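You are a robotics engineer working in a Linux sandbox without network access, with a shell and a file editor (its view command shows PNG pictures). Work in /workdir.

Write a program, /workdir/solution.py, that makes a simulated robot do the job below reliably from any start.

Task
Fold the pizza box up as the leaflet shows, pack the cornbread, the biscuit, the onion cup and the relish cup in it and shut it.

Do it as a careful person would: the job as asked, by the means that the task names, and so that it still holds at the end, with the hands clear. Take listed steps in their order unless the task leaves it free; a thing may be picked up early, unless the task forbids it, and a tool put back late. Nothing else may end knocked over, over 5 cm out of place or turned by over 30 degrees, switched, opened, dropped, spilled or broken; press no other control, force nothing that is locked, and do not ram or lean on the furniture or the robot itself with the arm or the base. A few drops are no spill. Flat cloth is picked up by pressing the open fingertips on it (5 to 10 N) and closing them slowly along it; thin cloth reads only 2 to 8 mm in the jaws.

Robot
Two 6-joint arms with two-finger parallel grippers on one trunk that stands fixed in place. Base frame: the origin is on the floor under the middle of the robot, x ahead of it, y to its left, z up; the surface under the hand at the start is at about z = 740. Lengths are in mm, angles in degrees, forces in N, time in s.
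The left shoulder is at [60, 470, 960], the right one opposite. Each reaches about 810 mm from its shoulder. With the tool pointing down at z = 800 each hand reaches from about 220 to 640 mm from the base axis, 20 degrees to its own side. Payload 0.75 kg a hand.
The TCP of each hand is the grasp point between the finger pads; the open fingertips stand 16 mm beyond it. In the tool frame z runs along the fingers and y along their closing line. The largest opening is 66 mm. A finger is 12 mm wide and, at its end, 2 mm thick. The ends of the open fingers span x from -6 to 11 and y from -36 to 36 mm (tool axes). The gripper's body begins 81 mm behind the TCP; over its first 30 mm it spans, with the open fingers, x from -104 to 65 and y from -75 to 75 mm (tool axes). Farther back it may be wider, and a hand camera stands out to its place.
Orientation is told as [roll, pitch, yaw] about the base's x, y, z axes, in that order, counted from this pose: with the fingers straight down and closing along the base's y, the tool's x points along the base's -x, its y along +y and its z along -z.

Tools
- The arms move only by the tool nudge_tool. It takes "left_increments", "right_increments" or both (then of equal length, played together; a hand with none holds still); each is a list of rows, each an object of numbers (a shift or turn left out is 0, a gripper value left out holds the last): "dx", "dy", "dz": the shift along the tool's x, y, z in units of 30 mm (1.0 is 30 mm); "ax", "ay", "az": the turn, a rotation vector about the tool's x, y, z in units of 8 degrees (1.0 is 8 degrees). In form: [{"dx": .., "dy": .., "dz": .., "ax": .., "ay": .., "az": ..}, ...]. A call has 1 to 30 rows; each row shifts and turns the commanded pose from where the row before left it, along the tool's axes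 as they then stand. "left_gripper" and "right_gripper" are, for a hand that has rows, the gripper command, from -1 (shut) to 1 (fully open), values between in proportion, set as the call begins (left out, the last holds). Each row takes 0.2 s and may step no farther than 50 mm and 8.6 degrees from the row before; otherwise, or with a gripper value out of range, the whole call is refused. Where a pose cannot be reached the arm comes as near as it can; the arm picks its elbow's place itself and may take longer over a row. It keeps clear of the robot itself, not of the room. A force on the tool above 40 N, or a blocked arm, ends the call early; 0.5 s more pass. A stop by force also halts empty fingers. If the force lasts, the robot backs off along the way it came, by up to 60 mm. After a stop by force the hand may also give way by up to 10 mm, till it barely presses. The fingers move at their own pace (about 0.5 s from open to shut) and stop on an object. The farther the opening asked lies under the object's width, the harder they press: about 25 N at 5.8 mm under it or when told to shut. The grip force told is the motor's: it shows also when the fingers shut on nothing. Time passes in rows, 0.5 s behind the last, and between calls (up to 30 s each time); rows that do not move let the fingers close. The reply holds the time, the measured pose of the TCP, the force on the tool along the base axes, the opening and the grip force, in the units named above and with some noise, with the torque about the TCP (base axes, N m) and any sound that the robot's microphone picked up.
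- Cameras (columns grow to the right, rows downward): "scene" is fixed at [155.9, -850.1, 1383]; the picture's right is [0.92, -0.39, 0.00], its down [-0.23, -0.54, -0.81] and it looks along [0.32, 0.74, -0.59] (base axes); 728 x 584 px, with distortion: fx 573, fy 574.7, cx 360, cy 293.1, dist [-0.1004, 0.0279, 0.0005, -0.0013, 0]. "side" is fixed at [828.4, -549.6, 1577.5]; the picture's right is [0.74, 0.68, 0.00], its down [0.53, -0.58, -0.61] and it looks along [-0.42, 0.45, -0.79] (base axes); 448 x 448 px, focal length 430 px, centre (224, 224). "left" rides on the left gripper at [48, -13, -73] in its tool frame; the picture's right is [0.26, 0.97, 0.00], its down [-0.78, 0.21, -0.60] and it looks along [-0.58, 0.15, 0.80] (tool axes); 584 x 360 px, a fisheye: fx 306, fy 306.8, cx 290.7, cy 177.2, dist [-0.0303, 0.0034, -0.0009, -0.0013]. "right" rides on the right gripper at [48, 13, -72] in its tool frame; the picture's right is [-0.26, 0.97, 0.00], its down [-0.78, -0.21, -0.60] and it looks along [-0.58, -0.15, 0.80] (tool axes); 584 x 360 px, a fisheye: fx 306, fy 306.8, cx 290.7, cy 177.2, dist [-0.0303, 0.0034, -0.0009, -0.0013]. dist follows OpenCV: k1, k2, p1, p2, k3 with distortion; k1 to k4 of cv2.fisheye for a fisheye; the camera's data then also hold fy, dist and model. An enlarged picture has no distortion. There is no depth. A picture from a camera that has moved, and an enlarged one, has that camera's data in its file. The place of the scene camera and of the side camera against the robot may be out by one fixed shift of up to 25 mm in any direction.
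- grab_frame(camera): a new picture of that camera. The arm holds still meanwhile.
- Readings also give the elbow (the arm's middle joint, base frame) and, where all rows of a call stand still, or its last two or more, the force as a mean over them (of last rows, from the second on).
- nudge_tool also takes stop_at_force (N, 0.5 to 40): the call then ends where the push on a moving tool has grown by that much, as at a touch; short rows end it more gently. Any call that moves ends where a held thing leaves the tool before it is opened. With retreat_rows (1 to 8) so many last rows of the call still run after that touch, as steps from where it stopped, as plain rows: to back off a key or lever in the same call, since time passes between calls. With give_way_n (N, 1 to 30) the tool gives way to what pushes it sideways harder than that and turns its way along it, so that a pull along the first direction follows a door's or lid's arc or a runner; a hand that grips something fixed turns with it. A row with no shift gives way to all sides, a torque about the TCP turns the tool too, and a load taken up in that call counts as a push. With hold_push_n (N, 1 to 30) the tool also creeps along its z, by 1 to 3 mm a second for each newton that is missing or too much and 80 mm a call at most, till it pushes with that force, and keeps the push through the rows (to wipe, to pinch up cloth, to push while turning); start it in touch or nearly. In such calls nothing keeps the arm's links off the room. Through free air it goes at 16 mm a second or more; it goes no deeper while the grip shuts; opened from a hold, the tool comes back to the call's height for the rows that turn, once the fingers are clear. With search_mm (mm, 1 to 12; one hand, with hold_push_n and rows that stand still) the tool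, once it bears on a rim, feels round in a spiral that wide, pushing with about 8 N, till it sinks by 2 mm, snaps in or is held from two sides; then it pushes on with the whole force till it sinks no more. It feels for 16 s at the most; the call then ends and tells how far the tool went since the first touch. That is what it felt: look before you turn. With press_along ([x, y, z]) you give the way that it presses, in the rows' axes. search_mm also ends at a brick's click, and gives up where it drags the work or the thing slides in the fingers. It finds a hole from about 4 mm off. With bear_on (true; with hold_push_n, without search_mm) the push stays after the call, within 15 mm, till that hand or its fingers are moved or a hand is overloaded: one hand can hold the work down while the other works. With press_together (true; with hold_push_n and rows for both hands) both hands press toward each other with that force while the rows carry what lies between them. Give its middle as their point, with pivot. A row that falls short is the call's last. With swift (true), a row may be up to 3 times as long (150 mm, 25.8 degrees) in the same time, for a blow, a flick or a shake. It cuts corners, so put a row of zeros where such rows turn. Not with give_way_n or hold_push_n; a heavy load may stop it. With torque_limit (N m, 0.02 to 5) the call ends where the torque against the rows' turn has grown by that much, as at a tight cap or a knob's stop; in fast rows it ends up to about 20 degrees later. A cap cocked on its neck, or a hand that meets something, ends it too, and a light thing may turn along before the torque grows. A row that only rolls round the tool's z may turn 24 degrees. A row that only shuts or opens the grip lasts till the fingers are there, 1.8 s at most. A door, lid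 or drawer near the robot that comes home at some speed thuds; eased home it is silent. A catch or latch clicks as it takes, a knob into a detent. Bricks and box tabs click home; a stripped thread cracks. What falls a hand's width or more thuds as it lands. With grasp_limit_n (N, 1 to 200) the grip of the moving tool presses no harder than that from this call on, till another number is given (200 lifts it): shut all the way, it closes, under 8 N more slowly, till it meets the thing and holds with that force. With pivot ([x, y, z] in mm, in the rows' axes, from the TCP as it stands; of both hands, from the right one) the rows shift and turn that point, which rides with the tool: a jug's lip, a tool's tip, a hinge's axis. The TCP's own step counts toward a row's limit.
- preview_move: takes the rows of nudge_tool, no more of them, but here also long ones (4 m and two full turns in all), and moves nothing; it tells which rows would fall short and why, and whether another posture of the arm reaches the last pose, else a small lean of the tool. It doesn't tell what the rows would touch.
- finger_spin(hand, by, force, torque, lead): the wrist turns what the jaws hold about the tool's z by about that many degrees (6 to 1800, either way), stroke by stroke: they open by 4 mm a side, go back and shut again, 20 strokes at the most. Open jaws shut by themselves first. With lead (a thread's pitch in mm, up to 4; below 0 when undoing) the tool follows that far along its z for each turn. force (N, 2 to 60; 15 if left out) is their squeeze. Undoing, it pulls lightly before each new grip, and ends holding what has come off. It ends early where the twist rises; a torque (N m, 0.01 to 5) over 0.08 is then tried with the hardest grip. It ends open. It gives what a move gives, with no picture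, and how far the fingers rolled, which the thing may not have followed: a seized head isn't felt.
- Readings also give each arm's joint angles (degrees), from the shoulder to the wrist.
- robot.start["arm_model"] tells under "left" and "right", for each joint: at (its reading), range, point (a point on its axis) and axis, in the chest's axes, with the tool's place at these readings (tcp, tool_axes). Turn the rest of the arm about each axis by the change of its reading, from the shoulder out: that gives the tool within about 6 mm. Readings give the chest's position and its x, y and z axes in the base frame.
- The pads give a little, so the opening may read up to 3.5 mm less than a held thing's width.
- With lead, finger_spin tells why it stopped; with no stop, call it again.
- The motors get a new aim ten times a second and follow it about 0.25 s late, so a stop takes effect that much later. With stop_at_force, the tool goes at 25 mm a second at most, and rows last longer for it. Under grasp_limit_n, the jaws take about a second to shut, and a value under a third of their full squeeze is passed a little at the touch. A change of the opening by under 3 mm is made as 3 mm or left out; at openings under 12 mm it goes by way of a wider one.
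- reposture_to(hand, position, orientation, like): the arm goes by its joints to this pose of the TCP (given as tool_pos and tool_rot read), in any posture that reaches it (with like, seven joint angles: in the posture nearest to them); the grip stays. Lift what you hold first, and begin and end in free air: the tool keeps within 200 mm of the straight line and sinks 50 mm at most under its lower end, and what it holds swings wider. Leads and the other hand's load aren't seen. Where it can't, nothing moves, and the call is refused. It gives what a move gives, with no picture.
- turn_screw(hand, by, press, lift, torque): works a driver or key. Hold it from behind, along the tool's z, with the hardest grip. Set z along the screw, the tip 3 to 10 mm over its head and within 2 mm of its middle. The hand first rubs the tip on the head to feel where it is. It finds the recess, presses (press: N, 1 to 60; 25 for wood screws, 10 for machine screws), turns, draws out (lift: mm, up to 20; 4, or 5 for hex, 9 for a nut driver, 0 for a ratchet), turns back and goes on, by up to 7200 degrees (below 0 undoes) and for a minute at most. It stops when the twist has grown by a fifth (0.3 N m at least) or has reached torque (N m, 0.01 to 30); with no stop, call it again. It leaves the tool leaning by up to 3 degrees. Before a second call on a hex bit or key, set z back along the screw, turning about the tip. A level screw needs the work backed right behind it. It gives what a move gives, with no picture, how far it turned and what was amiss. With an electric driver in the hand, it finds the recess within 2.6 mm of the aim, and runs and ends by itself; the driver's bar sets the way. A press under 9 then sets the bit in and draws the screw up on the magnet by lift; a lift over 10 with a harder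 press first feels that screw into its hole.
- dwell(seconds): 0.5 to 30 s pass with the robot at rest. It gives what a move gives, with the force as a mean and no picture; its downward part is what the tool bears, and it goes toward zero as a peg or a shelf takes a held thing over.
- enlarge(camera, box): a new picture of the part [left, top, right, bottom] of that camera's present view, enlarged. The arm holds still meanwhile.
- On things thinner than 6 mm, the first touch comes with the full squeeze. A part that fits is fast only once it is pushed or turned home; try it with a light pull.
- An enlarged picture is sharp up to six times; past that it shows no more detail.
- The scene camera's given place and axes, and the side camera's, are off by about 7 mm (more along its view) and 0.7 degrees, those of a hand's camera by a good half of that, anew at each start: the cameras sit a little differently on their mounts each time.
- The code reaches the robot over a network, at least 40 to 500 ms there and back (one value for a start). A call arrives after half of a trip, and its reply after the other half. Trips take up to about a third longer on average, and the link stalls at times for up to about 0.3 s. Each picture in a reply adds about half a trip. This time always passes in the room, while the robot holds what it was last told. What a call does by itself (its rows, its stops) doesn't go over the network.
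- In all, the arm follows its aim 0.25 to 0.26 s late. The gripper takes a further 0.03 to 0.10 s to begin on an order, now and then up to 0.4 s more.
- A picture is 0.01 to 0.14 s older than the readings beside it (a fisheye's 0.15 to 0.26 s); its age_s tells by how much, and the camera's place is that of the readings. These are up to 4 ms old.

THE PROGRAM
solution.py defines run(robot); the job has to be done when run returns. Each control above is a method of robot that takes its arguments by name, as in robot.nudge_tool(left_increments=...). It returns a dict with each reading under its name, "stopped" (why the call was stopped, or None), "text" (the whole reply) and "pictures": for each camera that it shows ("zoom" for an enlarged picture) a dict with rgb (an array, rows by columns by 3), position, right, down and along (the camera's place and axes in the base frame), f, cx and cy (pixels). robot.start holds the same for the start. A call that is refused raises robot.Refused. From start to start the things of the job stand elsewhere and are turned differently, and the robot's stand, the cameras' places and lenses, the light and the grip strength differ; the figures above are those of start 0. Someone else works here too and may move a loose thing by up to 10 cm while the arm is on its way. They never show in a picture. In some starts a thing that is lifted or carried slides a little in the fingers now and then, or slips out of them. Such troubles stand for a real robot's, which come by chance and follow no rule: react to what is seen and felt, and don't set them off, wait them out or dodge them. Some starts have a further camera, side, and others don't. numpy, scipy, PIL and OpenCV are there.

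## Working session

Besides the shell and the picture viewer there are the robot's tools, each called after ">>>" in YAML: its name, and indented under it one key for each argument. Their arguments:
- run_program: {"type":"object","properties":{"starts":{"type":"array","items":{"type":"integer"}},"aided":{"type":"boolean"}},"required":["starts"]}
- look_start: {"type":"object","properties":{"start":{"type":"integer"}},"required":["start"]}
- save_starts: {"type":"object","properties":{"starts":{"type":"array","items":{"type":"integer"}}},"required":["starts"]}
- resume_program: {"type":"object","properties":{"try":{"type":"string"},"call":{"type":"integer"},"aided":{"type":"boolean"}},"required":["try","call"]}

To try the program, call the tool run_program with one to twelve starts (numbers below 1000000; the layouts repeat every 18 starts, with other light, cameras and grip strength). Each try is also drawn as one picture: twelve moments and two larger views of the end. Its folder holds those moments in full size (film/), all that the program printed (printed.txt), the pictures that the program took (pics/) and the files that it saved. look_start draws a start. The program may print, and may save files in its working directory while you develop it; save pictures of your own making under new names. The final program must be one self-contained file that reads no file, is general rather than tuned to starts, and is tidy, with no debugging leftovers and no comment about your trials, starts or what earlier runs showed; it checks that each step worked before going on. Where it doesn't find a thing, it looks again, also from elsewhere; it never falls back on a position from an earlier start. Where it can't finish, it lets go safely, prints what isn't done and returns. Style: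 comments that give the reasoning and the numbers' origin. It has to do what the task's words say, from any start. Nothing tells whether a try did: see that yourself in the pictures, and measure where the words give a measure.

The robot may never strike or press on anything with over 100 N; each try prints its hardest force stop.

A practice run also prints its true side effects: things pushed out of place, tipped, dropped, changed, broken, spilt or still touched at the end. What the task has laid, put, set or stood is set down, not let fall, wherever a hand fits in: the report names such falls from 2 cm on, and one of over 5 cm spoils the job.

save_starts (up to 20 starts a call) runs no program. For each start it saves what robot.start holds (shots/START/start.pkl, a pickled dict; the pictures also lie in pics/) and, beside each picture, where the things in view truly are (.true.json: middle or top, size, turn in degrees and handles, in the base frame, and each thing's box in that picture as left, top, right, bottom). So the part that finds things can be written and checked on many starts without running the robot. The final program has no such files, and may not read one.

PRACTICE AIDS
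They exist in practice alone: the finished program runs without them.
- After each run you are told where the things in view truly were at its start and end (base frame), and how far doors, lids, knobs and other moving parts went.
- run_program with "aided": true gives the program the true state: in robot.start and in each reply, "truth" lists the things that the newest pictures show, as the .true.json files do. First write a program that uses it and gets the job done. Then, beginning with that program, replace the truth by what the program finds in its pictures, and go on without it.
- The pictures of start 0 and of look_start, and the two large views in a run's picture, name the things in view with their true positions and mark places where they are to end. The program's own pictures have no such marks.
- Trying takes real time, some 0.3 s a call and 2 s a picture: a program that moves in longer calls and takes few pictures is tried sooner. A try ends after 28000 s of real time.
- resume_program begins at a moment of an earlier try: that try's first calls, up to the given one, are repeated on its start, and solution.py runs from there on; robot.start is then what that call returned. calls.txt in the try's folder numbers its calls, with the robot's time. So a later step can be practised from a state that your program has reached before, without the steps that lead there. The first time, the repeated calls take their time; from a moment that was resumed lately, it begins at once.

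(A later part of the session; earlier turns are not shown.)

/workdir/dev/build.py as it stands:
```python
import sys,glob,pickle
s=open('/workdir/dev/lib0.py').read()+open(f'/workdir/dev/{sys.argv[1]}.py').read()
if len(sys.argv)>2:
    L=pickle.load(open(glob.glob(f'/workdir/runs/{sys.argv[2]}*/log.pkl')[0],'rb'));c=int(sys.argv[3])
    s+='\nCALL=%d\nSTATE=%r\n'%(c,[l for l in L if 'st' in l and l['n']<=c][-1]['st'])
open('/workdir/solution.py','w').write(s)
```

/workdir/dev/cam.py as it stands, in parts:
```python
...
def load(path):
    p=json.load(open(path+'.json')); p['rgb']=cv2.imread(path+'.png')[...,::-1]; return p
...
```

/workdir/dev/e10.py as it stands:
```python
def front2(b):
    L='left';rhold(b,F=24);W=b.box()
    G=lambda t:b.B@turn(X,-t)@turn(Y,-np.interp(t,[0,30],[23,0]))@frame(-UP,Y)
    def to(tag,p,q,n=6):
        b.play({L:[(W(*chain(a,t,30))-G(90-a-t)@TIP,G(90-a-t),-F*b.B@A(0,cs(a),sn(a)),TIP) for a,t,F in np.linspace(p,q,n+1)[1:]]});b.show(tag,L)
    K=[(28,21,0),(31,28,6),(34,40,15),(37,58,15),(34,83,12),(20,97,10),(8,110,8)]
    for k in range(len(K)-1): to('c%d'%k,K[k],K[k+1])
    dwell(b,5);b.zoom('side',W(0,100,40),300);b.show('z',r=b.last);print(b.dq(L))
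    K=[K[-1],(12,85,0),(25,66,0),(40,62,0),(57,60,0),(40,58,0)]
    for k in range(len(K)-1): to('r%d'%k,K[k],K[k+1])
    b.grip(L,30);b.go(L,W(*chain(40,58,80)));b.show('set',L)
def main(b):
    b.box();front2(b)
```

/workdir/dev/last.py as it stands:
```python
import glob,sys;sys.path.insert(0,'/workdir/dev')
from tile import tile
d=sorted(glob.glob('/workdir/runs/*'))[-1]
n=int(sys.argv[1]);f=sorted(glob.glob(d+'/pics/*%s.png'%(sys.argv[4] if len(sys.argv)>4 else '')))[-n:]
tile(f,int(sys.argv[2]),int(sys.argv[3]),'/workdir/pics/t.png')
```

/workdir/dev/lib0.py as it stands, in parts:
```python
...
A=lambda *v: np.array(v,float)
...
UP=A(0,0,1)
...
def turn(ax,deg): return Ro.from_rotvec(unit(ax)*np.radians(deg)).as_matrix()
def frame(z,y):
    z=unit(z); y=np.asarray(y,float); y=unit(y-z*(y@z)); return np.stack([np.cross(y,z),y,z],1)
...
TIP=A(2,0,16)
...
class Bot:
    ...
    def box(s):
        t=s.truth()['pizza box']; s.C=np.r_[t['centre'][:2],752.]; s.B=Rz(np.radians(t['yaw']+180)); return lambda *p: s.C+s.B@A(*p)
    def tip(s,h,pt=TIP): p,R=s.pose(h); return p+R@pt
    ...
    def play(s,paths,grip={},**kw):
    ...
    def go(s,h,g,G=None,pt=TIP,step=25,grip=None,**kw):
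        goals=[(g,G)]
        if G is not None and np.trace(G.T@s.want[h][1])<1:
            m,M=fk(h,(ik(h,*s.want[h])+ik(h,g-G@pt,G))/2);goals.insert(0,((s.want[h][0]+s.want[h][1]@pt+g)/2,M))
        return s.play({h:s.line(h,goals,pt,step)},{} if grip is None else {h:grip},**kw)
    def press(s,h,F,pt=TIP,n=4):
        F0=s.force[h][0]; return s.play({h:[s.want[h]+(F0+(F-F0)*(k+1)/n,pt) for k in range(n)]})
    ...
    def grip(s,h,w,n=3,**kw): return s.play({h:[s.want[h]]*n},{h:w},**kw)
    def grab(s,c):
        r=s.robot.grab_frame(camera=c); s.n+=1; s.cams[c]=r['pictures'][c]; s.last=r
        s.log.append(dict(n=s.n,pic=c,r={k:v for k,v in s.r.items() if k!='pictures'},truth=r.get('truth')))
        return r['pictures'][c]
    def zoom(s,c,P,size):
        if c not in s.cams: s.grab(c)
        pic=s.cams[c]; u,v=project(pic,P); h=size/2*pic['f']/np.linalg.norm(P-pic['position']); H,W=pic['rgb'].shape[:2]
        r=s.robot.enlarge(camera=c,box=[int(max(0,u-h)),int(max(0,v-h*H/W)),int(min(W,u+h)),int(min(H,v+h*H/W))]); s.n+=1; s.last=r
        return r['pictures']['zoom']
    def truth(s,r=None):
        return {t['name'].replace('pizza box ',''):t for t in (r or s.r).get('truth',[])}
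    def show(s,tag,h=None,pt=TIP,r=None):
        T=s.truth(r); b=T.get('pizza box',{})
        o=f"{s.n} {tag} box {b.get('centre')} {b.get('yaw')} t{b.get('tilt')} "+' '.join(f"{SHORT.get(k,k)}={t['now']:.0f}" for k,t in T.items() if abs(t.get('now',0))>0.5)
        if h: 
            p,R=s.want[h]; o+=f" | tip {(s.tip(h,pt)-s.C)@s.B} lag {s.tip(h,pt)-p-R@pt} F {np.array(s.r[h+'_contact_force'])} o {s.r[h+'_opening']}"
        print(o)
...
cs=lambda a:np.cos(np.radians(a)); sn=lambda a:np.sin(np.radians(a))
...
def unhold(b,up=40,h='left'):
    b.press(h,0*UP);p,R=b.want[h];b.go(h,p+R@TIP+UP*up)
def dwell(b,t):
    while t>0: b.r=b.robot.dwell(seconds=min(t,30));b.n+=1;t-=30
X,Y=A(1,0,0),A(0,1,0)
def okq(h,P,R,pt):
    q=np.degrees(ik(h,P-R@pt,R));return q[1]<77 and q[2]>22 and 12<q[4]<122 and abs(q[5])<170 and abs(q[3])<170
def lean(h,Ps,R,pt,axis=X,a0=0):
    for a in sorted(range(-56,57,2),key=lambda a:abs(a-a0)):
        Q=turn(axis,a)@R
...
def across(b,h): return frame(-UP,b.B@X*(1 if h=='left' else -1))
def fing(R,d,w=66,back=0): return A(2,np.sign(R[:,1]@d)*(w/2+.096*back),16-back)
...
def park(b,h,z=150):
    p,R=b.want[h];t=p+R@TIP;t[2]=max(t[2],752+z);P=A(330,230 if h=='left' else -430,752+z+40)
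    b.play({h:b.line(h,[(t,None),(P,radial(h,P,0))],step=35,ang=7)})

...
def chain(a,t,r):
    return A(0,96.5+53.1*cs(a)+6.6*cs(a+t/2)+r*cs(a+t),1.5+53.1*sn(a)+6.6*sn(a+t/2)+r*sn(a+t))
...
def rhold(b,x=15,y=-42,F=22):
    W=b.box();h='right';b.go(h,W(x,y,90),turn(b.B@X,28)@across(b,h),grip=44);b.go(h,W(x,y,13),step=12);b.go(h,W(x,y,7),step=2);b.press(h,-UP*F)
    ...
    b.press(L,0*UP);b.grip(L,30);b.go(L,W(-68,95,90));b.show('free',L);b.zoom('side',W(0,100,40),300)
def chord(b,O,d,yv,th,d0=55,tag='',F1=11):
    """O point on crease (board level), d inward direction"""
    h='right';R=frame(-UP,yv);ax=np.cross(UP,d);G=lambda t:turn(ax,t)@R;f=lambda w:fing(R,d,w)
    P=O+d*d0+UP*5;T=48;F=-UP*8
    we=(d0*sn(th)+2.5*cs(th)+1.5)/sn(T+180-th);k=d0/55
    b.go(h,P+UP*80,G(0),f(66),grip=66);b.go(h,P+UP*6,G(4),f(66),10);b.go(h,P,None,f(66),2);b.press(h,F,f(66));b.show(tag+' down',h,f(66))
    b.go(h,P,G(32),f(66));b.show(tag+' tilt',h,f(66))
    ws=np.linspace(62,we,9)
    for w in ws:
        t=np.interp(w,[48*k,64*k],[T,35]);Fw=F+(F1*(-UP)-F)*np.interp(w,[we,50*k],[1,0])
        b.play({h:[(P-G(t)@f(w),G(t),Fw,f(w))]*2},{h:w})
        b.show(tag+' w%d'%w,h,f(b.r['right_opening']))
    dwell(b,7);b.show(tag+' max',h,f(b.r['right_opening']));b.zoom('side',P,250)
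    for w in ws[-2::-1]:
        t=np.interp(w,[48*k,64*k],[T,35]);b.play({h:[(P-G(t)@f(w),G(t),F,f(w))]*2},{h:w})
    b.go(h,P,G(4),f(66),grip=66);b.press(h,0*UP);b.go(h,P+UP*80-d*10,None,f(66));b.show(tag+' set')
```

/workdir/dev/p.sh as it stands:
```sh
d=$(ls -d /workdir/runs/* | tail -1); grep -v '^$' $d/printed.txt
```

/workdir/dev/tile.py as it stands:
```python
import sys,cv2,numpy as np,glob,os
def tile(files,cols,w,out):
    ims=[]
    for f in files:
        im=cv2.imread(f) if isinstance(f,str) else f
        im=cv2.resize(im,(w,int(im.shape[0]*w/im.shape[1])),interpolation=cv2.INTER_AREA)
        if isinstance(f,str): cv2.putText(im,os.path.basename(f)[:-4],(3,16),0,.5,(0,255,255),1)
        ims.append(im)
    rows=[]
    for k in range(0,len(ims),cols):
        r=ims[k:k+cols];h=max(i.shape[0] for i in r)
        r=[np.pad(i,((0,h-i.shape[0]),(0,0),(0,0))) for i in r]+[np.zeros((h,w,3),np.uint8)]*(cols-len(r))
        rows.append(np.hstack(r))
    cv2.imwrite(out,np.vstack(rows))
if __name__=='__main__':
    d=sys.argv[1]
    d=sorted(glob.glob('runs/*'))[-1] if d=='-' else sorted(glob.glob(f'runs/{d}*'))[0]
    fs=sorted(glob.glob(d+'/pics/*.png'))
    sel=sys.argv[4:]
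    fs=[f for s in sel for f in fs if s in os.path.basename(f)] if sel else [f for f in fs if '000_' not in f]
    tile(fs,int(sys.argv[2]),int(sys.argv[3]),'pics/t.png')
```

```bash
cd /workdir && sh dev/p.sh
```

```text
143 c0 box [383.0, -121.0, 753.0] 179.0 t0 iw=15 wt=19 fbe=84 fw=25 bw=4 nbe=85 fs=79 ffe=83 nfe=83 | tip [  1.7 164.6  57.8] lag [ 1.7  2.4 -1.4] F [-7.8 13.1  5.2] o 2.0
144 c1 box [383.0, -121.0, 753.0] 179.0 t0 iw=13 wt=38 fbe=84 fw=24 bw=4 nbe=85 fs=79 ffe=83 nfe=83 | tip [  2.1 154.6  61.7] lag [ 2.1  1.9 -3.6] F [-5.7 18.7  6.3] o 2.3
145 c2 box [383.0, -122.0, 753.0] 179.0 t0 iw=8 wt=72 fw=17 fbe=84 bw=4 nfe=83 ffe=83 nbe=85 fs=79 | tip [  2.1 141.3  56.7] lag [  2.1   2.2 -12.6] F [-5.4 21.2  5.5] o 2.5
  LIMIT left [-66.4  81.1  11.4  32.6 100.4 -57.5]
146 c3 box [383.0, -122.0, 753.0] 179.0 t0 iw=6 wt=97 fw=16 fbe=84 nfe=83 bw=4 ffe=83 nbe=85 fs=79 | tip [  1.2 127.5  50.6] lag [  1.2  -1.1 -13.7] F [-5.3 21.6  4.7] o 2.4
147 c4 box [383.0, -122.0, 753.0] 179.0 t0 iw=6 wt=102 fw=8 fbe=84 nfe=83 bw=4 ffe=83 nbe=85 fs=79 | tip [  1.2 131.9  44.1] lag [ 1.1 -3.4 -8.5] F [ 11.1 -16.1  -0.4] o 2.0
148 c5 box [383.0, -122.0, 753.0] 179.0 t0 iw=7 wt=104 fw=5 fbe=84 nfe=83 bw=4 ffe=83 nbe=85 fs=79 | tip [  1.4 131.7  41.6] lag [ 1.3 -6.4  0.3] F [-2.3  7.3  5.4] o 2.0
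151 z box [383.0, -122.0, 753.0] 179.0 t0 iw=7 wt=104 fw=5 fbe=84 nfe=83 bw=4 ffe=83 nbe=85 fs=79
[ 0.2 -1.   1.1 -1.3 -2.4 -0.5]
152 r0 box [383.0, -122.0, 753.0] 179.0 t0 iw=7 wt=79 fw=8 fbe=84 bw=4 nfe=83 ffe=83 nbe=85 fs=79 | tip [  1.8 145.7  49. ] lag [ 1.7 -2.9  1.3] F [  9.7 -15.3   1. ] o 2.2
153 r1 box [383.0, -122.0, 753.0] 179.0 t0 iw=5 wt=68 fw=16 fbe=84 bw=4 nfe=83 nbe=85 ffe=83 fs=79 | tip [  1.5 147.4  56.2] lag [ 1.5 -0.2 -3.3] F [  9.1 -14.3   0.1] o 2.1
154 r2 box [383.0, -122.0, 753.0] 179.0 t0 iw=4 wt=67 fw=30 fbe=84 bw=4 nfe=83 ffe=83 nbe=85 fs=79 | tip [  0.7 134.6  67.1] lag [ 0.7  1.5 -4.2] F [-5.2 11.8  0.5] o 2.0
  LIMIT left [-66.6  85.1   0.   32.1 104.9 -54.8]
  LIMIT left [-67.   85.5   0.   33.4 106.7 -54.1]
  !! 155 stopped in row 6 (right hand): the force on the tool passed its limit at 45 N (the readings are from after the stop); the commanded pose is now the measured one [] None
155 abort box [382.0, -121.0, 760.0] 180.0 t4 iw=4 wt=70 fw=37 fbe=84 bw=5 nfe=83 ffe=83 nbe=85 fs=79
```

```bash
cd /workdir
cat > dev/e11.py <<'E'
def front2b(b):
    L='left';W=b.box()
    G=lambda t:b.B@turn(X,-t)@turn(Y,-np.interp(t,[0,30],[23,0]))@frame(-UP,Y)
    def to(tag,p,q,n=6):
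        b.play({L:[(W(*chain(a,t,30))-G(90-a-t)@TIP,G(90-a-t),-F*b.B@A(0,cs(a),sn(a)),TIP) for a,t,F in np.linspace(p,q,n+1)[1:]]});b.show(tag,L)
    K=[(40,62,0),(55,54,0),(34,60,0)]
    for k in range(len(K)-1):
        to('r%d'%k,K[k],K[k+1])
        if k==0: dwell(b,3)
    b.grip(L,30);b.go(L,W(*chain(34,60,80)));b.show('set',L)
def front3(b):
    L='left';W=b.box();b.grab('side');T=b.truth(b.last);a0=T['front wall']['now'];t0=T['inner wall']['now']+T['wall top']['now'];x=-48;r=43
    G=lambda t:b.B@turn(X,-t)@turn(Y,-np.interp(t,[0,25],[29,0]))@frame(-UP,Y)
    f=lambda w=58:fing(G(0),-Y,w)
    def at(a,t,o=2.5):
        k=min(t,85);return W(x,96.5+53.1*cs(a)+6.6*cs(a+k)+r*cs(a+t)+o*sn(a+t),1.5+53.1*sn(a)+6.6*sn(a+k)+r*sn(a+t)-o*cs(a+t))
    b.go(L,at(a0,t0,15)+UP*40,G(32),f(),grip=58);b.go(L,at(a0,t0,15),pt=f(),step=10)
    def to(tag,p,q,n=8,w=48):
        b.play({L:[(at(a,t)-G(g)@f(max(w,9)),G(g),A(0,fy,fz),f(w)) for a,t,g,fy,fz in np.linspace(p,q,n+1)[1:]]},{L:w});b.show(tag,L,f(w))
    K=[(a0,t0,32,0,0),(82,80,5,-3,-1),(81,102,0,2,-7),(78,122,0,3,-8),(85,140,0,3,-7),(89,152,0,2,-5),(90,165,0,0,-4),(90,180,0,0,-4)]
    for k,(n,w) in enumerate(((20,58),(8,58),(8,58),(8,48),(6,36),(6,22),(4,0))):
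        to('p%d'%k,K[k],K[k+1],n,w)
        if k==2:
            for j in range(12):
                dwell(b,8)
                if b.tip(L,f())[2]<752+48: break
            b.show('sunk',L,f())
    for j in range(8):
        dwell(b,4);b.show('wait',L);print(b.r.get('sound'))
        if b.r['left_opening']<10: break
    b.press(L,0*UP);b.grip(L,50);b.show('open',L);b.go(L,W(-78,95,90));b.show('free',L);b.zoom('side',W(0,100,40),300);b.show('z',r=b.last)
def main(b):
    front2b(b);front3(b)
E
python3 dev/build.py e11 039 154
```

```text
(no output)
```

>>> resume_program:
  try: "039_start0"
  call: 154
  aided: true

```text
start 0: the program ran to its end; ended at 377 s after 21 calls; force stops 0; side effects: pz box is still touched; picture: runs/040_start0/film.png
truly, at the start (base frame, mm): pizza box middle [452.0, -150.0, 753.0], turned -179.0 degrees; cornbread middle [334.0, 158.0, 770.0], turned -68.0 degrees; pizza box inside top [452.0, -151.0, 755.0], turned -179.0 degrees; biscuit middle [406.0, 170.0, 769.0], turned 103.0 degrees; onion cup middle [490.0, 164.0, 766.0], turned 91.0 degrees; relish cup middle [569.0, 165.0, 766.0], turned 91.0 degrees; sheet pan middle [435.0, 220.0, 757.0], turned 126.0 degrees; pizza box right side middle [334.0, -151.0, 753.0], turned to 0.0 degrees (shut 90.0, open 0.0); pizza box right front ear middle [333.0, -29.0, 753.0], turned to -0.0 degrees (shut 90.0, open 0.0); black packing board middle [453.0, -171.0, 746.0], turned -89.0 degrees; pizza box front wall middle [451.0, -26.0, 753.0], turned to -0.0 degrees (shut 90.0, open 0.0); pizza box right back ear middle [336.0, -274.0, 753.0], turned to 0.0 degrees (shut 90.0, open 0.0); pizza box inner wall middle [450.0, 33.0, 753.0], turned to 0.0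 degrees (shut 90.0, open 0.0); pizza box wall top middle [451.0, 3.0, 753.0], turned to -0.0 degrees (shut 90.0, open 0.0); pizza box back wall middle [454.0, -273.0, 753.0], turned to -0.0 degrees (shut 90.0, open 0.0); pizza box left side middle [570.0, -148.0, 753.0], turned to 0.0 degrees (shut 90.0, open 0.0)
truly, at the end (base frame, mm): pizza box middle [383.0, -121.0, 753.0], turned 179.0 degrees; cornbread middle [334.0, 159.0, 770.0], turned -68.0 degrees; pizza box inside top [383.0, -123.0, 755.0], turned 179.0 degrees; biscuit middle [406.0, 170.0, 769.0], turned 103.0 degrees; onion cup middle [490.0, 164.0, 766.0], turned 91.0 degrees; relish cup middle [569.0, 165.0, 766.0], turned 91.0 degrees; black packing board middle [452.0, -171.0, 746.0], turned -89.0 degrees; pizza box right front ear middle [312.0, -24.0, 788.0], turned to 83.3 degrees (shut 90.0, open 0.0); pizza box left back ear middle [451.0, -219.0, 786.0], turned to 83.5 degrees (shut 90.0, open 0.0); pizza box back wall middle [381.0, -245.0, 755.0], turned to 4.4 degrees (shut 90.0, open 0.0); pizza box left side middle [480.0, -123.0, 779.0], turned to 77.2 degrees (shut 90.0, open 0.0); pizza box right back ear middle [310.0, -216.0, 787.0], turned to 85.0 degrees (shut 90.0, open 0.0); pizza box inner wall middle [385.0, 21.0, 792.0], turned to 1.2 degrees (shut 90.0, open 0.0); pizza box right side middle [283.0, -120.0, 779.0], turned to 72.4 degrees (shut 90.0, open 0.0); pizza box front wall middle [385.0, 2.0, 757.0], turned to 7.0 degrees (shut 90.0, open 0.0); pizza box wall top middle [385.0, 27.0, 763.0], turned to 93.8 degrees (shut 90.0, open 0.0)
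truly, parts that move: pizza box right side turns from 90 (shut) to 0 (open) degrees: 0 at the start, 0 to 79.2 on the way, 72.4 at the end; pizza box right front ear turns from 90 (shut) to 0 (open) degrees: -0 at the start, -0 to 100.5 on the way, 83.3 at the end; pizza box front wall turns from 90 (shut) to 0 (open) degrees: -0 at the start, -0.1 to 43.4 on the way, 7 at the end; pizza box right back ear turns from 90 (shut) to 0 (open) degrees: 0 at the start, 0 to 85 on the way, 85 at the end; pizza box inner wall turns from 90 (shut) to 0 (open) degrees: 0 at the start, 0 to 14.6 on the way, 1.2 at the end; pizza box wall top turns from 90 (shut) to 0 (open) degrees: -0 at the start, -0 to 157.6 on the way, 93.8 at the end; pizza box back wall turns from 90 (shut) to 0 (open) degrees: -0 at the start, -0 to 4.5 on the way, 4.4 at the end; pizza box left side turns from 90 (shut) to 0 (open) degrees: 0 at the start, 0 to 79 on the way, 77.2 at the end
```

```bash
cd /workdir && sh dev/p.sh
```

```text
155 r0 box [383.0, -122.0, 753.0] 179.0 t0 iw=2 wt=65 fw=43 fbe=84 bw=4 nfe=83 ffe=83 nbe=85 fs=79 | tip [  0.2 122.3  75.1] lag [ 0.3  4.2 -4.8] F [-8.8 19.6 -2.7] o 2.0
157 r1 box [383.0, -122.0, 753.0] 179.0 t0 iw=2 wt=67 fw=25 fbe=84 bw=4 nfe=83 nbe=85 ffe=83 fs=79 | tip [  0.9 142.1  63.6] lag [ 0.9  0.7 -3.4] F [  8.7 -14.4  -4.8] o 2.0
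159 set box [383.0, -122.0, 753.0] 179.0 t0 fbe=84 iw=1 bw=4 nbe=85 fs=79 wt=61 fw=21 ns=79 nfe=83 | tip [  1.1 141.1 112.9] lag [ 1.2  3.3 -4.1] F [ 1.2  0.3 -4.7] o 30.0
163 p0 box [383.0, -122.0, 753.0] 179.0 t0 nfe=83 iw=5 fbe=84 bw=4 wt=96 fw=29 nbe=85 fs=79 ns=79 | tip [-48.5  56.1  72.4] lag [-0.6 -1.4  0.6] F [-4.6 12.   2.2] o 58.2
164 p1 box [383.0, -122.0, 753.0] 179.0 t0 nfe=83 iw=6 fbe=84 fw=14 bw=4 wt=112 nbe=85 fs=79 ns=79 | tip [-46.9  68.6  41.4] lag [  1.4  13.3 -14.4] F [-3.3 12.7  4.4] o 58.2
165 p2 box [383.0, -122.0, 753.0] 179.0 t0 nfe=83 iw=6 fbe=84 wt=117 bw=4 nbe=85 fs=79 ns=79 | tip [-49.3  78.1  24.8] lag [ -1.   18.1 -18.2] F [ 1.7 -2.6  4.6] o 58.4
166 sunk box [383.0, -122.0, 753.0] 179.0 t0 nfe=83 iw=6 fbe=84 wt=116 bw=4 nbe=85 fs=79 ns=79 | tip [-49.6  79.3  23.1] lag [ -1.3  19.4 -19.9] F [-0.1 -0.3  4.9] o 58.4
167 p3 box [383.0, -122.0, 753.0] 179.0 t0 nfe=96 iw=8 wt=155 fbe=84 bw=4 nbe=85 fs=79 ns=79 | tip [-48.8  77.7  12. ] lag [ -0.6  15.3 -14.9] F [ 0.7 -1.1  7.2] o 48.8
168 p4 box [383.0, -122.0, 753.0] 179.0 t0 nfe=100 iw=10 wt=158 fbe=84 bw=4 nbe=85 fs=79 ns=79 | tip [-47.3  82.5  11.9] lag [ 1.  14.7 -7. ] F [ 0.3 -3.6  8.7] o 37.4
169 p5 box [383.0, -122.0, 753.0] 179.0 t0 nfe=100 iw=11 fbe=84 wt=157 bw=4 nbe=85 fs=78 ns=76 | tip [-46.3  83.   15.8] lag [1.8 6.6 1.5] F [ 0.9 -5.   6. ] o 24.2
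170 p6 box [383.0, -122.0, 753.0] 179.0 t0 nfe=98 iw=10 fbe=84 bw=4 wt=157 fs=78 nbe=85 ns=73 | tip [-47.2  85.3  20.8] lag [ 0.7 -6.6  8.6] F [  5.5 -14.5   3.8] o 3.3
171 wait box [383.0, -122.0, 753.0] 179.0 t0 nfe=98 iw=8 fbe=84 bw=4 wt=157 fs=78 nbe=85 ns=73 | tip [-47.2  86.4  20.8] lag [ 0.7 -5.5  8.6] F [  5.5 -12.5   5.2] o 3.1
None
173 open box [383.0, -121.0, 753.0] 179.0 t0 nfe=89 fbe=84 bw=4 iw=4 ns=72 fs=77 nbe=85 wt=144 | tip [-48.9  71.9  37.6] lag [ -1.3 -20.   25.4] F [ 0.7 -4.4  6. ] o 48.2
174 free box [383.0, -121.0, 753.0] 179.0 t0 nfe=83 fbe=84 bw=4 fs=77 nbe=85 iw=1 ns=72 fw=7 wt=94 | tip [-77.1  97.4  85.5] lag [ 0.9  2.4 -4.5] F [  3.7 -11.3  -3.5] o 49.8
175 z box [383.0, -121.0, 753.0] 179.0 t0 nfe=83 fbe=84 bw=4 fs=77 nbe=85 iw=1 ns=72 fw=7 wt=94
```

```bash
cd /workdir
python3 - <<'E'
s=open('dev/e11.py').read()
s=s[s.index('def front3'):s.index('def main')]
open('dev/e10.py','w').write('''def front2(b):
    L='left';rhold(b,F=24);W=b.box()
    G=lambda t:b.B@turn(X,-t)@turn(Y,-np.interp(t,[0,30],[23,0]))@frame(-UP,Y)
    def to(tag,p,q,n=6):
        b.play({L:[(W(*chain(a,t,30))-G(90-a-t)@TIP,G(90-a-t),-F*b.B@A(0,cs(a),sn(a)),TIP) for a,t,F in np.linspace(p,q,n+1)[1:]]});b.show(tag,L)
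    K=[(28,21,0),(35,14,0),(60,14,0),(84,14,4),(76,26,13),(62,43,13),(45,65,13),(20,95,10)]
    for k in range(len(K)-1): to('c%d'%k,K[k],K[k+1])
    dwell(b,3);b.show('z')
    K=[K[-1],(25,75,0),(45,52,0),(38,52,0)]
    for k in range(len(K)-1): to('r%d'%k,K[k],K[k+1])
    b.grip(L,30);b.go(L,W(*chain(38,52,80)));b.show('set',L)
'''+s+'''def main(b):
    b.box();front2(b);front3(b)
''')
E
python3 dev/build.py e10 027 138
```

```text
(no output)
```

>>> resume_program:
  try: "027_start0"
  call: 138
  aided: true

```text
start 0: the program ran to its end; ended at 386 s after 35 calls; force stops 0; side effects: pz box is still touched; picture: runs/041_start0/film.png
truly, at the start (base frame, mm): pizza box middle [452.0, -150.0, 753.0], turned -179.0 degrees; cornbread middle [334.0, 158.0, 770.0], turned -68.0 degrees; pizza box inside top [452.0, -151.0, 755.0], turned -179.0 degrees; biscuit middle [406.0, 170.0, 769.0], turned 103.0 degrees; onion cup middle [490.0, 164.0, 766.0], turned 91.0 degrees; relish cup middle [569.0, 165.0, 766.0], turned 91.0 degrees; sheet pan middle [435.0, 220.0, 757.0], turned 126.0 degrees; pizza box right side middle [334.0, -151.0, 753.0], turned to 0.0 degrees (shut 90.0, open 0.0); pizza box right front ear middle [333.0, -29.0, 753.0], turned to -0.0 degrees (shut 90.0, open 0.0); black packing board middle [453.0, -171.0, 746.0], turned -89.0 degrees; pizza box front wall middle [451.0, -26.0, 753.0], turned to -0.0 degrees (shut 90.0, open 0.0); pizza box right back ear middle [336.0, -274.0, 753.0], turned to 0.0 degrees (shut 90.0, open 0.0); pizza box inner wall middle [450.0, 33.0, 753.0], turned to 0.0 degrees (shut 90.0, open 0.0); pizza box wall top middle [451.0, 3.0, 753.0], turned to -0.0 degrees (shut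 90.0, open 0.0); pizza box back wall middle [454.0, -273.0, 753.0], turned to -0.0 degrees (shut 90.0, open 0.0); pizza box left side middle [570.0, -148.0, 753.0], turned to 0.0 degrees (shut 90.0, open 0.0)
truly, at the end (base frame, mm): pizza box middle [383.0, -121.0, 753.0], turned 179.0 degrees; cornbread middle [334.0, 159.0, 770.0], turned -68.0 degrees; pizza box inside top [383.0, -123.0, 755.0], turned 179.0 degrees; biscuit middle [406.0, 170.0, 769.0], turned 103.0 degrees; onion cup middle [490.0, 164.0, 766.0], turned 91.0 degrees; relish cup middle [569.0, 165.0, 766.0], turned 91.0 degrees; black packing board middle [452.0, -171.0, 746.0], turned -89.0 degrees; pizza box left back ear middle [445.0, -218.0, 781.0], turned to 84.5 degrees (shut 90.0, open 0.0); pizza box right front ear middle [322.0, -27.0, 781.0], turned to 89.6 degrees (shut 90.0, open 0.0); pizza box back wall middle [382.0, -245.0, 754.0], turned to 1.8 degrees (shut 90.0, open 0.0); pizza box right back ear middle [319.0, -216.0, 781.0], turned to 85.0 degrees (shut 90.0, open 0.0); pizza box left side middle [476.0, -123.0, 780.0], turned to 88.3 degrees (shut 90.0, open 0.0); pizza box wall top middle [385.0, -28.0, 808.0], turned to 69.6 degrees (shut 90.0, open 0.0); pizza box inner wall middle [385.0, -32.0, 783.0], turned to 108.7 degrees (shut 90.0, open 0.0); pizza box front wall middle [385.0, -25.0, 780.0], turned to 89.8 degrees (shut 90.0, open 0.0); pizza box right side middle [291.0, -120.0, 780.0], turned to 88.3 degrees (shut 90.0, open 0.0)
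truly, parts that move: pizza box right side turns from 90 (shut) to 0 (open) degrees: 0 at the start, 0 to 91.9 on the way, 88.3 at the end; pizza box right front ear turns from 90 (shut) to 0 (open) degrees: -0 at the start, -0 to 107.1 on the way, 89.6 at the end; pizza box front wall turns from 90 (shut) to 0 (open) degrees: -0 at the start, -0 to 89.9 on the way, 89.8 at the end; pizza box right back ear turns from 90 (shut) to 0 (open) degrees: 0 at the start, 0 to 85 on the way, 85 at the end; pizza box inner wall turns from 90 (shut) to 0 (open) degrees: 0 at the start, 0 to 109 on the way, 108.7 at the end; pizza box wall top turns from 90 (shut) to 0 (open) degrees: -0 at the start, -0 to 93.9 on the way, 69.6 at the end; pizza box back wall turns from 90 (shut) to 0 (open) degrees: -0 at the start, -0 to 4.5 on the way, 1.8 at the end; pizza box left side turns from 90 (shut) to 0 (open) degrees: 0 at the start, 0 to 91.9 on the way, 88.3 at the end
```

```bash
cd /workdir && sh dev/p.sh
```

```text
143 c0 box [383.0, -121.0, 753.0] 179.0 t0 iw=11 wt=12 fbe=84 bw=4 fw=27 nbe=85 fs=79 ffe=83 nfe=83 | tip [  1.9 168.9  55.8] lag [ 2.   4.3 -3.2] F [-0.2  4.  -0.8] o 2.0
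144 c1 box [383.0, -121.0, 753.0] 179.0 t0 iw=10 wt=11 fbe=84 bw=4 fw=53 nbe=85 fs=79 ffe=83 nfe=83 | tip [  2.4 138.9  82.6] lag [2.4 4.9 0.2] F [-7.1 11.9  3. ] o 2.0
145 c2 box [383.0, -121.0, 753.0] 179.0 t0 iw=8 wt=10 fbe=84 bw=4 fw=80 nbe=85 fs=78 nfe=87 ffe=87 | tip [ 2.2 99.5 93.4] lag [2.2 1.7 2.8] F [-6.1 12.7  8.7] o 2.0
146 c3 box [383.0, -121.0, 753.0] 179.0 t0 iw=10 wt=12 fbe=84 bw=4 fw=79 nbe=85 fs=78 nfe=87 ffe=87 | tip [ 2.  99.7 92.6] lag [ 2.  -3.6  3.7] F [-3.2 10.6 16.5] o 2.0
147 c4 box [383.0, -121.0, 753.0] 179.0 t0 iw=11 wt=42 fw=56 fbe=84 bw=4 nfe=83 nbe=85 ffe=83 fs=78 | tip [  2.3 114.   83.2] lag [ 2.3 -0.5 -0.7] F [ 1.9  5.1 16.9] o 2.6
148 c5 box [383.0, -121.0, 753.0] 179.0 t0 iw=8 wt=78 fw=30 fbe=84 bw=4 nfe=83 ffe=83 nbe=85 fs=78 | tip [  1.9 124.7  63.9] lag [ 1.9 -0.5 -9.8] F [-5.8 19.9  8. ] o 3.2
149 c6 box [383.0, -122.0, 753.0] 179.0 t0 iw=6 wt=94 fw=15 fbe=84 bw=4 nfe=83 ffe=83 nbe=85 fs=78 | tip [  1.8 131.   51. ] lag [ 1.7 -5.3 -1.9] F [-7.  20.   6.1] o 2.1
150 z box [383.0, -122.0, 753.0] 179.0 t0 iw=6 wt=94 fw=15 fbe=84 bw=4 nfe=83 ffe=83 nbe=85 fs=78
151 r0 box [383.0, -122.0, 753.0] 179.0 t0 iw=6 wt=72 fw=20 fbe=84 bw=4 nfe=83 ffe=83 nbe=85 fs=78 | tip [  2.1 141.   58.8] lag [ 2.1 -1.5 -0.5] F [  9.3 -14.4  -3.7] o 2.1
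152 r1 box [383.0, -122.0, 753.0] 179.0 t0 iw=3 wt=59 fw=35 fbe=84 bw=4 nfe=83 nbe=85 ffe=83 fs=78 | tip [  2.  134.4  71.4] lag [ 2.   1.9 -3.7] F [ 0.5 -0.2 -5.7] o 2.0
153 r2 box [383.0, -122.0, 753.0] 179.0 t0 iw=3 wt=57 fw=30 fbe=84 bw=4 nbe=85 nfe=83 ffe=83 fs=78 | tip [  2.1 141.7  67.8] lag [ 2.1  0.4 -2.4] F [  8.3 -13.   -4.6] o 2.0
155 set box [383.0, -122.0, 753.0] 179.0 t0 iw=1 fbe=84 bw=4 nbe=85 fs=78 wt=53 ns=78 fw=30 nfe=83 | tip [  0.9 143.8 118.1] lag [ 1.   2.5 -2. ] F [ 0.5 -0.4 -5. ] o 30.0
159 p0 box [383.0, -122.0, 753.0] 179.0 t0 nfe=106 iw=4 wt=74 fbe=84 fw=85 bw=4 nbe=85 fs=79 ns=80 | tip [-46.4  55.2  73.9] lag [ 1.6 -2.3  2.1] F [-3.9 12.1  2.5] o 57.8
160 p1 box [383.0, -122.0, 753.0] 179.0 t0 nfe=107 wt=93 iw=12 fw=81 fbe=84 bw=4 nbe=85 fs=92 ns=92 | tip [-47.1  56.5  55.3] lag [ 0.9  1.2 -0.5] F [-1.1  4.8  8.8] o 58.6
161 p2 box [383.0, -122.0, 753.0] 179.0 t0 nfe=107 wt=91 iw=14 fw=81 fbe=84 bw=3 nbe=85 fs=92 ns=92 | tip [-46.7  56.5  54.5] lag [ 1.2 -3.5 11.5] F [  2.7 -10.2  19.7] o 58.4
164 sunk box [383.0, -121.0, 753.0] 179.0 t0 nfe=96 wt=65 iw=57 fw=81 fbe=84 bw=2 nbe=85 fs=92 ns=92 | tip [-47.1  60.6  45.8] lag [1.  0.6 2.8] F [ 2.5 -7.2 13.1] o 58.7
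165 p3 box [383.0, -121.0, 753.0] 179.0 t0 nfe=90 fw=89 iw=71 wt=88 fbe=84 bw=2 nbe=85 fs=89 ns=89 | tip [-52.4  71.3  16.6] lag [ -4.3   9.  -10.3] F [-0.7  0.7  8.5] o 47.7
166 p4 box [383.0, -121.0, 753.0] 179.0 t0 nfe=90 fw=89 iw=72 wt=88 fbe=84 bw=2 nbe=85 fs=89 ns=89 | tip [-49.9  72.   16. ] lag [-1.9  4.2 -2.9] F [ 1.2 -7.5  6.1] o 35.5
167 p5 box [383.0, -121.0, 753.0] 179.0 t0 nfe=90 iw=75 fw=89 wt=88 fbe=84 bw=2 nbe=85 fs=89 ns=89 | tip [-49.8  75.8  15.9] lag [-1.8 -0.5  1.6] F [  3.4 -11.    2.3] o 22.9
168 p6 box [383.0, -121.0, 753.0] 179.0 t0 nfe=90 iw=95 fw=89 wt=76 fbe=84 bw=2 nbe=85 fs=88 ns=88 | tip [-49.8  89.8  15.8] lag [-1.9 -2.1  3.6] F [ 1.8 -8.1  4.4] o 16.1
169 wait box [383.0, -121.0, 753.0] 179.0 t0 nfe=90 iw=109 fw=90 wt=71 fbe=84 bw=2 nbe=85 fs=88 ns=88 | tip [-49.6  93.3  15.7] lag [-1.6  1.4  3.5] F [-2.   3.4  4.4] o 8.4
None
171 open box [383.0, -121.0, 753.0] 179.0 t0 nfe=90 fw=90 iw=109 wt=70 fbe=84 bw=2 nbe=85 fs=88 ns=88 | tip [-50.5  94.5  15.7] lag [-2.4  2.6  3.6] F [-1.6  8.   0.3] o 50.0
172 free box [383.0, -121.0, 753.0] 179.0 t0 fbe=84 nfe=90 bw=2 nbe=85 fs=88 wt=70 iw=109 fw=90 ns=88 | tip [-77.7  96.9  86.4] lag [ 0.3  1.9 -3.6] F [  4.4 -12.9  -3.1] o 50.0
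173 z box [383.0, -121.0, 753.0] 179.0 t0 fbe=84 nfe=90 bw=2 nbe=85 fs=88 wt=70 iw=109 fw=90 ns=88
```

```bash
cd /workdir
python3 - <<'E'
l=open('dev/lib0.py').read();e=open('dev/e10.py').read()
l=l[:l.index('def front2')]+e[:e.index('def main')]+l[l.index('def chord'):]
open('dev/lib0.py','w').write(l)
import pickle
L=pickle.load(open('runs/041_start0/log.pkl','rb'))
for x in L:
    if x['n'] in(168,170): print(x['r'].keys());print(x['r']['text'])
E
tail -12 runs/041_start0/calls.txt | cut -c1-200; python3 dev/last.py 1 1 800 zoom
```

```text
dict_keys(['stopped', 'text', 'clock', 'left_tool_pos', 'left_tool_rot', 'left_contact_force', 'left_torque', 'left_opening', 'left_grasp_force', 'left_joint angles', 'left_elbow', 'right_tool_pos', 'right_tool_rot', 'right_contact_force', 'right_torque', 'right_opening', 'right_grasp_force', 'right_joint angles', 'right_elbow', "left joints allow a turn about the tool's z of", 'chest position', 'chest axes', 'truth'])
clock: 375.5
left_tool_pos: [329.1, -26.3, 779.3]
left_tool_rot: [-0.8, -26.6, 0.0]
left_contact_force: [1.8, -8.1, 4.4]
left_torque: [-0.22, 0.14, -0.02]
left_opening: 16.1
left_grasp_force: 15.9
left_joint angles: [70.0, 49.4, 0.0, 71.0, -31.2, 53.4, 87.3]
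left_elbow: [151.0, 220.0, 1110.0]
right_tool_pos: [396.1, -169.5, 773.6]
right_tool_rot: [0.7, -27.7, 88.2]
right_contact_force: [-1.3, 0.8, 31.6]
right_torque: [-0.01, 0.6, -0.03]
right_opening: 43.6
right_grasp_force: 0.1
right_joint angles: [31.8, 31.4, 0.0, 109.9, 47.4, 32.3, -96.1]
right_elbow: [236.1, -361.0, 1185.1]
left joints allow a turn about the tool's z of: [260.0, -80.0]
chest position: [-0.4, 0.2, 959.9]
chest axes: [[1.0, 0.0, 0.0005], [0.0, 1.0, -0.0002], [-0.0005, 0.0002, 1.0]]
dict_keys(['stopped', 'text', 'clock', 'left_tool_pos', 'left_tool_rot', 'left_contact_force', 'left_torque', 'left_opening', 'left_grasp_force', 'left_joint angles', 'left_elbow', 'right_tool_pos', 'right_tool_rot', 'right_contact_force', 'right_torque', 'right_opening', 'right_grasp_force', 'right_joint angles', 'right_elbow', "left joints allow a turn about the tool's z of", 'chest position', 'chest axes', 'truth'])
clock: 381.6
left_tool_pos: [329.4, -22.9, 779.2]
left_tool_rot: [-0.3, -26.5, 0.0]
left_contact_force: [0.0, -5.3, 2.4]
left_torque: [0.15, 0.35, 0.25]
left_opening: 8.4
left_grasp_force: 21.3
left_joint angles: [69.9, 49.2, 0.0, 71.5, -31.2, 53.7, 87.4]
left_elbow: [150.9, 220.0, 1110.8]
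right_tool_pos: [396.1, -169.5, 773.6]
right_tool_rot: [0.7, -27.7, 88.2]
right_contact_force: [-1.0, 0.4, 32.1]
right_torque: [-0.06, 0.51, -0.08]
right_opening: 43.6
right_grasp_force: 0.0
right_joint angles: [31.8, 31.4, 0.0, 109.9, 47.4, 32.3, -96.1]
right_elbow: [236.1, -361.0, 1185.1]
left joints allow a turn about the tool's z of: [260.0, -80.0]
chest position: [-0.4, 0.2, 959.9]
chest axes: [[1.0, 0.0, 0.0005], [0.0, 1.0, -0.0003], [-0.0005, 0.0003, 1.0]]
162 350.6 s dwell
163 359.2 s dwell
164 367.9 s dwell
165 370.2 s nudge_tool
166 372.1 s nudge_tool
167 374.0 s nudge_tool
168 375.5 s nudge_tool
169 380.1 s dwell
170 381.6 s nudge_tool
171 384.0 s nudge_tool
172 385.5 s nudge_tool
173 385.7 s enlarge
```

View /workdir/pics/t.png

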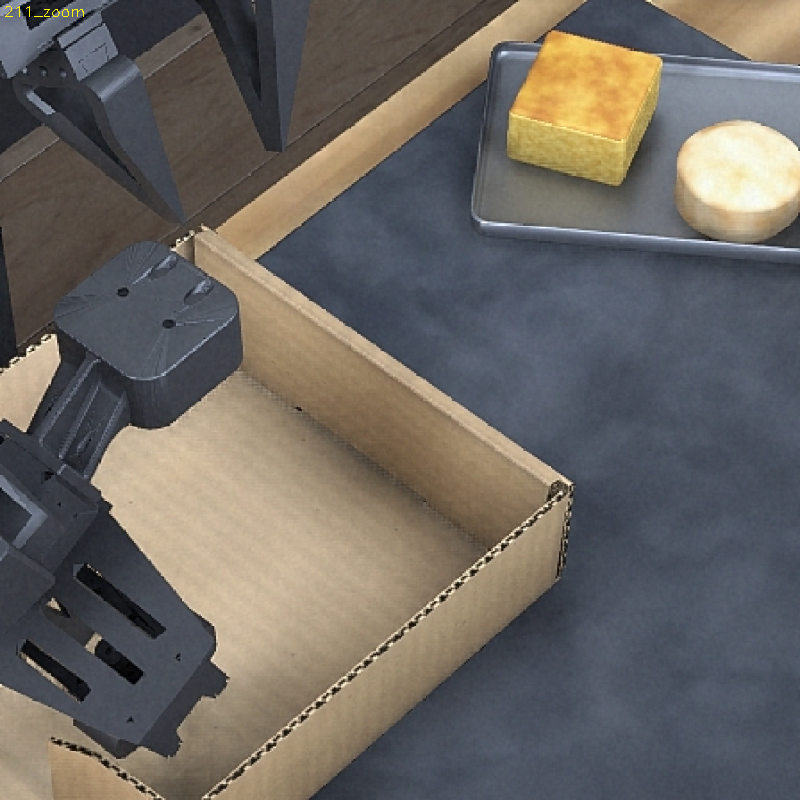

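```bash
cd /workdir && python3 - <<'E'
l=open('dev/lib0.py').read()
l=l.replace("    while t>0: b.r=b.robot.dwell(seconds=min(t,30));b.n+=1;t-=30\n","""    while t>0:
        b.r=b.robot.dwell(seconds=min(t,30));b.n+=1;t-=30
        ex=[l for l in b.r['text'].split('\\n') if not l.startswith(('clock','left_','right_','chest','stop')) and 'allow a turn' not in l]
        if ex: print('  !!',b.n,ex,[k for k in b.r if not k.startswith(('left','right','chest'))])
""")
open('dev/lib0.py','w').write(l)
E
cat > dev/e10.py <<'E'
def main(b):
    W=b.box();L='left';dwell(b,4);b.show('wait',L)
    b.press(L,0*UP);b.grip(L,50);b.go(L,W(-78,95,90));b.show('free',L)
    R=turn(b.B@X,-40)@across(b,L);f=A(2+5+.325*14,0,2)
    b.go(L,W(0,91,90),R,f,grip=66);b.go(L,W(0,91,60),pt=f,step=3);b.show('on',L,f)
    for F in (8,14,19,24): b.press(L,-A(0,0,1)*F,f);dwell(b,4);b.show('F%d'%F,L,f)
    unhold(b,40);b.show('off',L);dwell(b,10);b.show('off',L)
    park(b,L);unhold(b,90,'right');b.zoom('side',W(0,0,40),400)
E
python3 dev/build.py e10 041 168
```

```text
(no output)
```

>>> resume_program:
  try: "041_start0"
  call: 168
  aided: true

```text
start 0: the program ran to its end; ended at 437 s after 22 calls; force stops 0; side effects: none; picture: runs/042_start0/film.png
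truly, at the start (base frame, mm): pizza box middle [452.0, -150.0, 753.0], turned -179.0 degrees; cornbread middle [334.0, 158.0, 770.0], turned -68.0 degrees; pizza box inside top [452.0, -151.0, 755.0], turned -179.0 degrees; biscuit middle [406.0, 170.0, 769.0], turned 103.0 degrees; onion cup middle [490.0, 164.0, 766.0], turned 91.0 degrees; relish cup middle [569.0, 165.0, 766.0], turned 91.0 degrees; sheet pan middle [435.0, 220.0, 757.0], turned 126.0 degrees; pizza box right side middle [334.0, -151.0, 753.0], turned to 0.0 degrees (shut 90.0, open 0.0); pizza box right front ear middle [333.0, -29.0, 753.0], turned to -0.0 degrees (shut 90.0, open 0.0); black packing board middle [453.0, -171.0, 746.0], turned -89.0 degrees; pizza box front wall middle [451.0, -26.0, 753.0], turned to -0.0 degrees (shut 90.0, open 0.0); pizza box right back ear middle [336.0, -274.0, 753.0], turned to 0.0 degrees (shut 90.0, open 0.0); pizza box inner wall middle [450.0, 33.0, 753.0], turned to 0.0 degrees (shut 90.0, open 0.0); pizza box wall top middle [451.0, 3.0, 753.0], turned to -0.0 degrees (shut 90.0, open 0.0); pizza box back wall middle [454.0, -273.0, 753.0], turned to -0.0 degrees (shut 90.0, open 0.0); pizza box left side middle [570.0, -148.0, 753.0], turned to 0.0 degrees (shut 90.0, open 0.0)
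truly, at the end (base frame, mm): pizza box middle [383.0, -121.0, 753.0], turned 179.0 degrees; cornbread middle [334.0, 159.0, 770.0], turned -68.0 degrees; pizza box inside top [383.0, -123.0, 755.0], turned 179.0 degrees; biscuit middle [406.0, 170.0, 769.0], turned 103.0 degrees; onion cup middle [490.0, 164.0, 766.0], turned 91.0 degrees; relish cup middle [569.0, 165.0, 766.0], turned 91.0 degrees; pizza box left back ear middle [445.0, -218.0, 781.0], turned to 84.2 degrees (shut 90.0, open 0.0); pizza box right back ear middle [319.0, -216.0, 781.0], turned to 85.0 degrees (shut 90.0, open 0.0); pizza box left side middle [476.0, -122.0, 780.0], turned to 88.3 degrees (shut 90.0, open 0.0); black packing board middle [452.0, -171.0, 746.0], turned -89.0 degrees; pizza box back wall middle [381.0, -244.0, 754.0], turned to 1.8 degrees (shut 90.0, open 0.0); pizza box right side middle [291.0, -119.0, 780.0], turned to 88.3 degrees (shut 90.0, open 0.0); pizza box wall top middle [385.0, -27.0, 808.0], turned to 69.8 degrees (shut 90.0, open 0.0); pizza box inner wall middle [385.0, -32.0, 783.0], turned to 106.4 degrees (shut 90.0, open 0.0); pizza box front wall middle [385.0, -24.0, 780.0], turned to 89.6 degrees (shut 90.0, open 0.0); pizza box left front ear middle [448.0, -29.0, 781.0], turned to 89.6 degrees (shut 90.0, open 0.0)
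truly, parts that move: pizza box right side turns from 90 (shut) to 0 (open) degrees: 0 at the start, 0 to 91.9 on the way, 88.3 at the end; pizza box right front ear turns from 90 (shut) to 0 (open) degrees: -0 at the start, -0 to 107.1 on the way, 89.6 at the end; pizza box front wall turns from 90 (shut) to 0 (open) degrees: -0 at the start, -0 to 89.9 on the way, 89.6 at the end; pizza box right back ear turns from 90 (shut) to 0 (open) degrees: 0 at the start, 0 to 85 on the way, 85 at the end; pizza box inner wall turns from 90 (shut) to 0 (open) degrees: 0 at the start, 0 to 109 on the way, 106.4 at the end; pizza box wall top turns from 90 (shut) to 0 (open) degrees: -0 at the start, -0 to 93.9 on the way, 69.8 at the end; pizza box back wall turns from 90 (shut) to 0 (open) degrees: -0 at the start, -0 to 4.5 on the way, 1.8 at the end; pizza box left side turns from 90 (shut) to 0 (open) degrees: 0 at the start, 0 to 91.9 on the way, 88.3 at the end
```

```bash
cd /workdir && sh dev/p.sh
```

```text
169 wait box [383.0, -121.0, 753.0] 179.0 t0 nfe=90 iw=109 fw=90 wt=71 fbe=84 bw=2 nbe=85 fs=88 ns=88 | tip [-49.9  92.2  15.9] lag [-1.9  1.3  3.7] F [-1.7  4.   3.8] o 8.4
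172 free box [383.0, -121.0, 753.0] 179.0 t0 fbe=84 nfe=90 bw=2 nbe=85 fs=88 wt=70 iw=109 fw=90 ns=88 | tip [-77.6  96.6  86.9] lag [ 0.4  1.6 -3.1] F [  3.2 -11.1  -2.5] o 50.0
174 on box [383.0, -121.0, 753.0] 179.0 t0 wt=70 iw=109 fw=90 fbe=84 nfe=90 ffe=90 bw=2 nbe=85 fs=88 | tip [-1.9 91.  60.7] lag [-1.9  0.   0.7] F [ 1.8 -1.1  3.7] o 66.0
176 F8 box [383.0, -121.0, 753.0] 179.0 t0 wt=70 iw=108 fw=90 fbe=84 nfe=90 ffe=90 bw=2 nbe=85 fs=88 | tip [-2.1 90.6 59.9] lag [-2.1 -0.4 -0.1] F [-0.5 -2.  12.4] o 65.9
178 F14 box [383.0, -121.0, 753.0] 179.0 t0 wt=70 iw=108 fw=90 fbe=84 nfe=90 ffe=90 bw=2 nbe=85 fs=88 | tip [-2.2 90.7 59.8] lag [-2.2 -0.3 -0.2] F [ 2.3 -4.  16.5] o 65.6
180 F19 box [383.0, -121.0, 753.0] 179.0 t0 wt=70 iw=108 fw=90 nfe=90 fbe=84 ffe=90 bw=2 nbe=85 fs=88 | tip [-2.3 90.8 59.7] lag [-2.4 -0.2 -0.3] F [ 5.2 -9.8 20.5] o 65.3
182 F24 box [383.0, -121.0, 753.0] 179.0 t0 wt=70 iw=107 fw=90 nfe=90 fbe=84 ffe=90 bw=2 nbe=85 fs=88 | tip [-2.4 91.  59.6] lag [-2.4  0.1 -0.4] F [ 1.9 -7.7 25.2] o 65.3
184 off box [383.0, -121.0, 753.0] 179.0 t0 wt=70 fbe=84 iw=107 fw=90 bw=2 nbe=85 fs=88 nfe=90 ffe=90 | tip [-4.  75.8 92. ] lag [-4.   1.2 -3.4] F [ 0.  -0.3 -5. ] o 66.0
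185 off box [383.0, -121.0, 753.0] 179.0 t0 wt=70 fbe=84 iw=107 bw=2 fw=90 nbe=85 fs=88 nfe=90 ffe=90 | tip [-2.6 75.  96.2] lag [-2.6  0.3  0.8] F [ 0.3 -1.1 -3. ] o 66.0
```

```bash
cd /workdir
cat > dev/e10.py <<'E'
def main(b):
    W=b.box();L='left'
    park(b,L);unhold(b,90,'right');park(b,'right')
    b.zoom('side',W(50,90,4),90);b.zoom('scene',W(50,90,4),90);b.zoom('side',W(-50,90,4),90);b.zoom('side',W(85,93,50),60);b.show('z',r=b.last)
    for k in range(5):
        dwell(b,30);b.zoom('side',W(50,90,4),90);b.grab('side');T=b.truth(b.last);print([T[k]['now'] for k in ('front wall','wall top','inner wall') if k in T])
E
python3 dev/build.py e10 041 172
```

```text
(no output)
```

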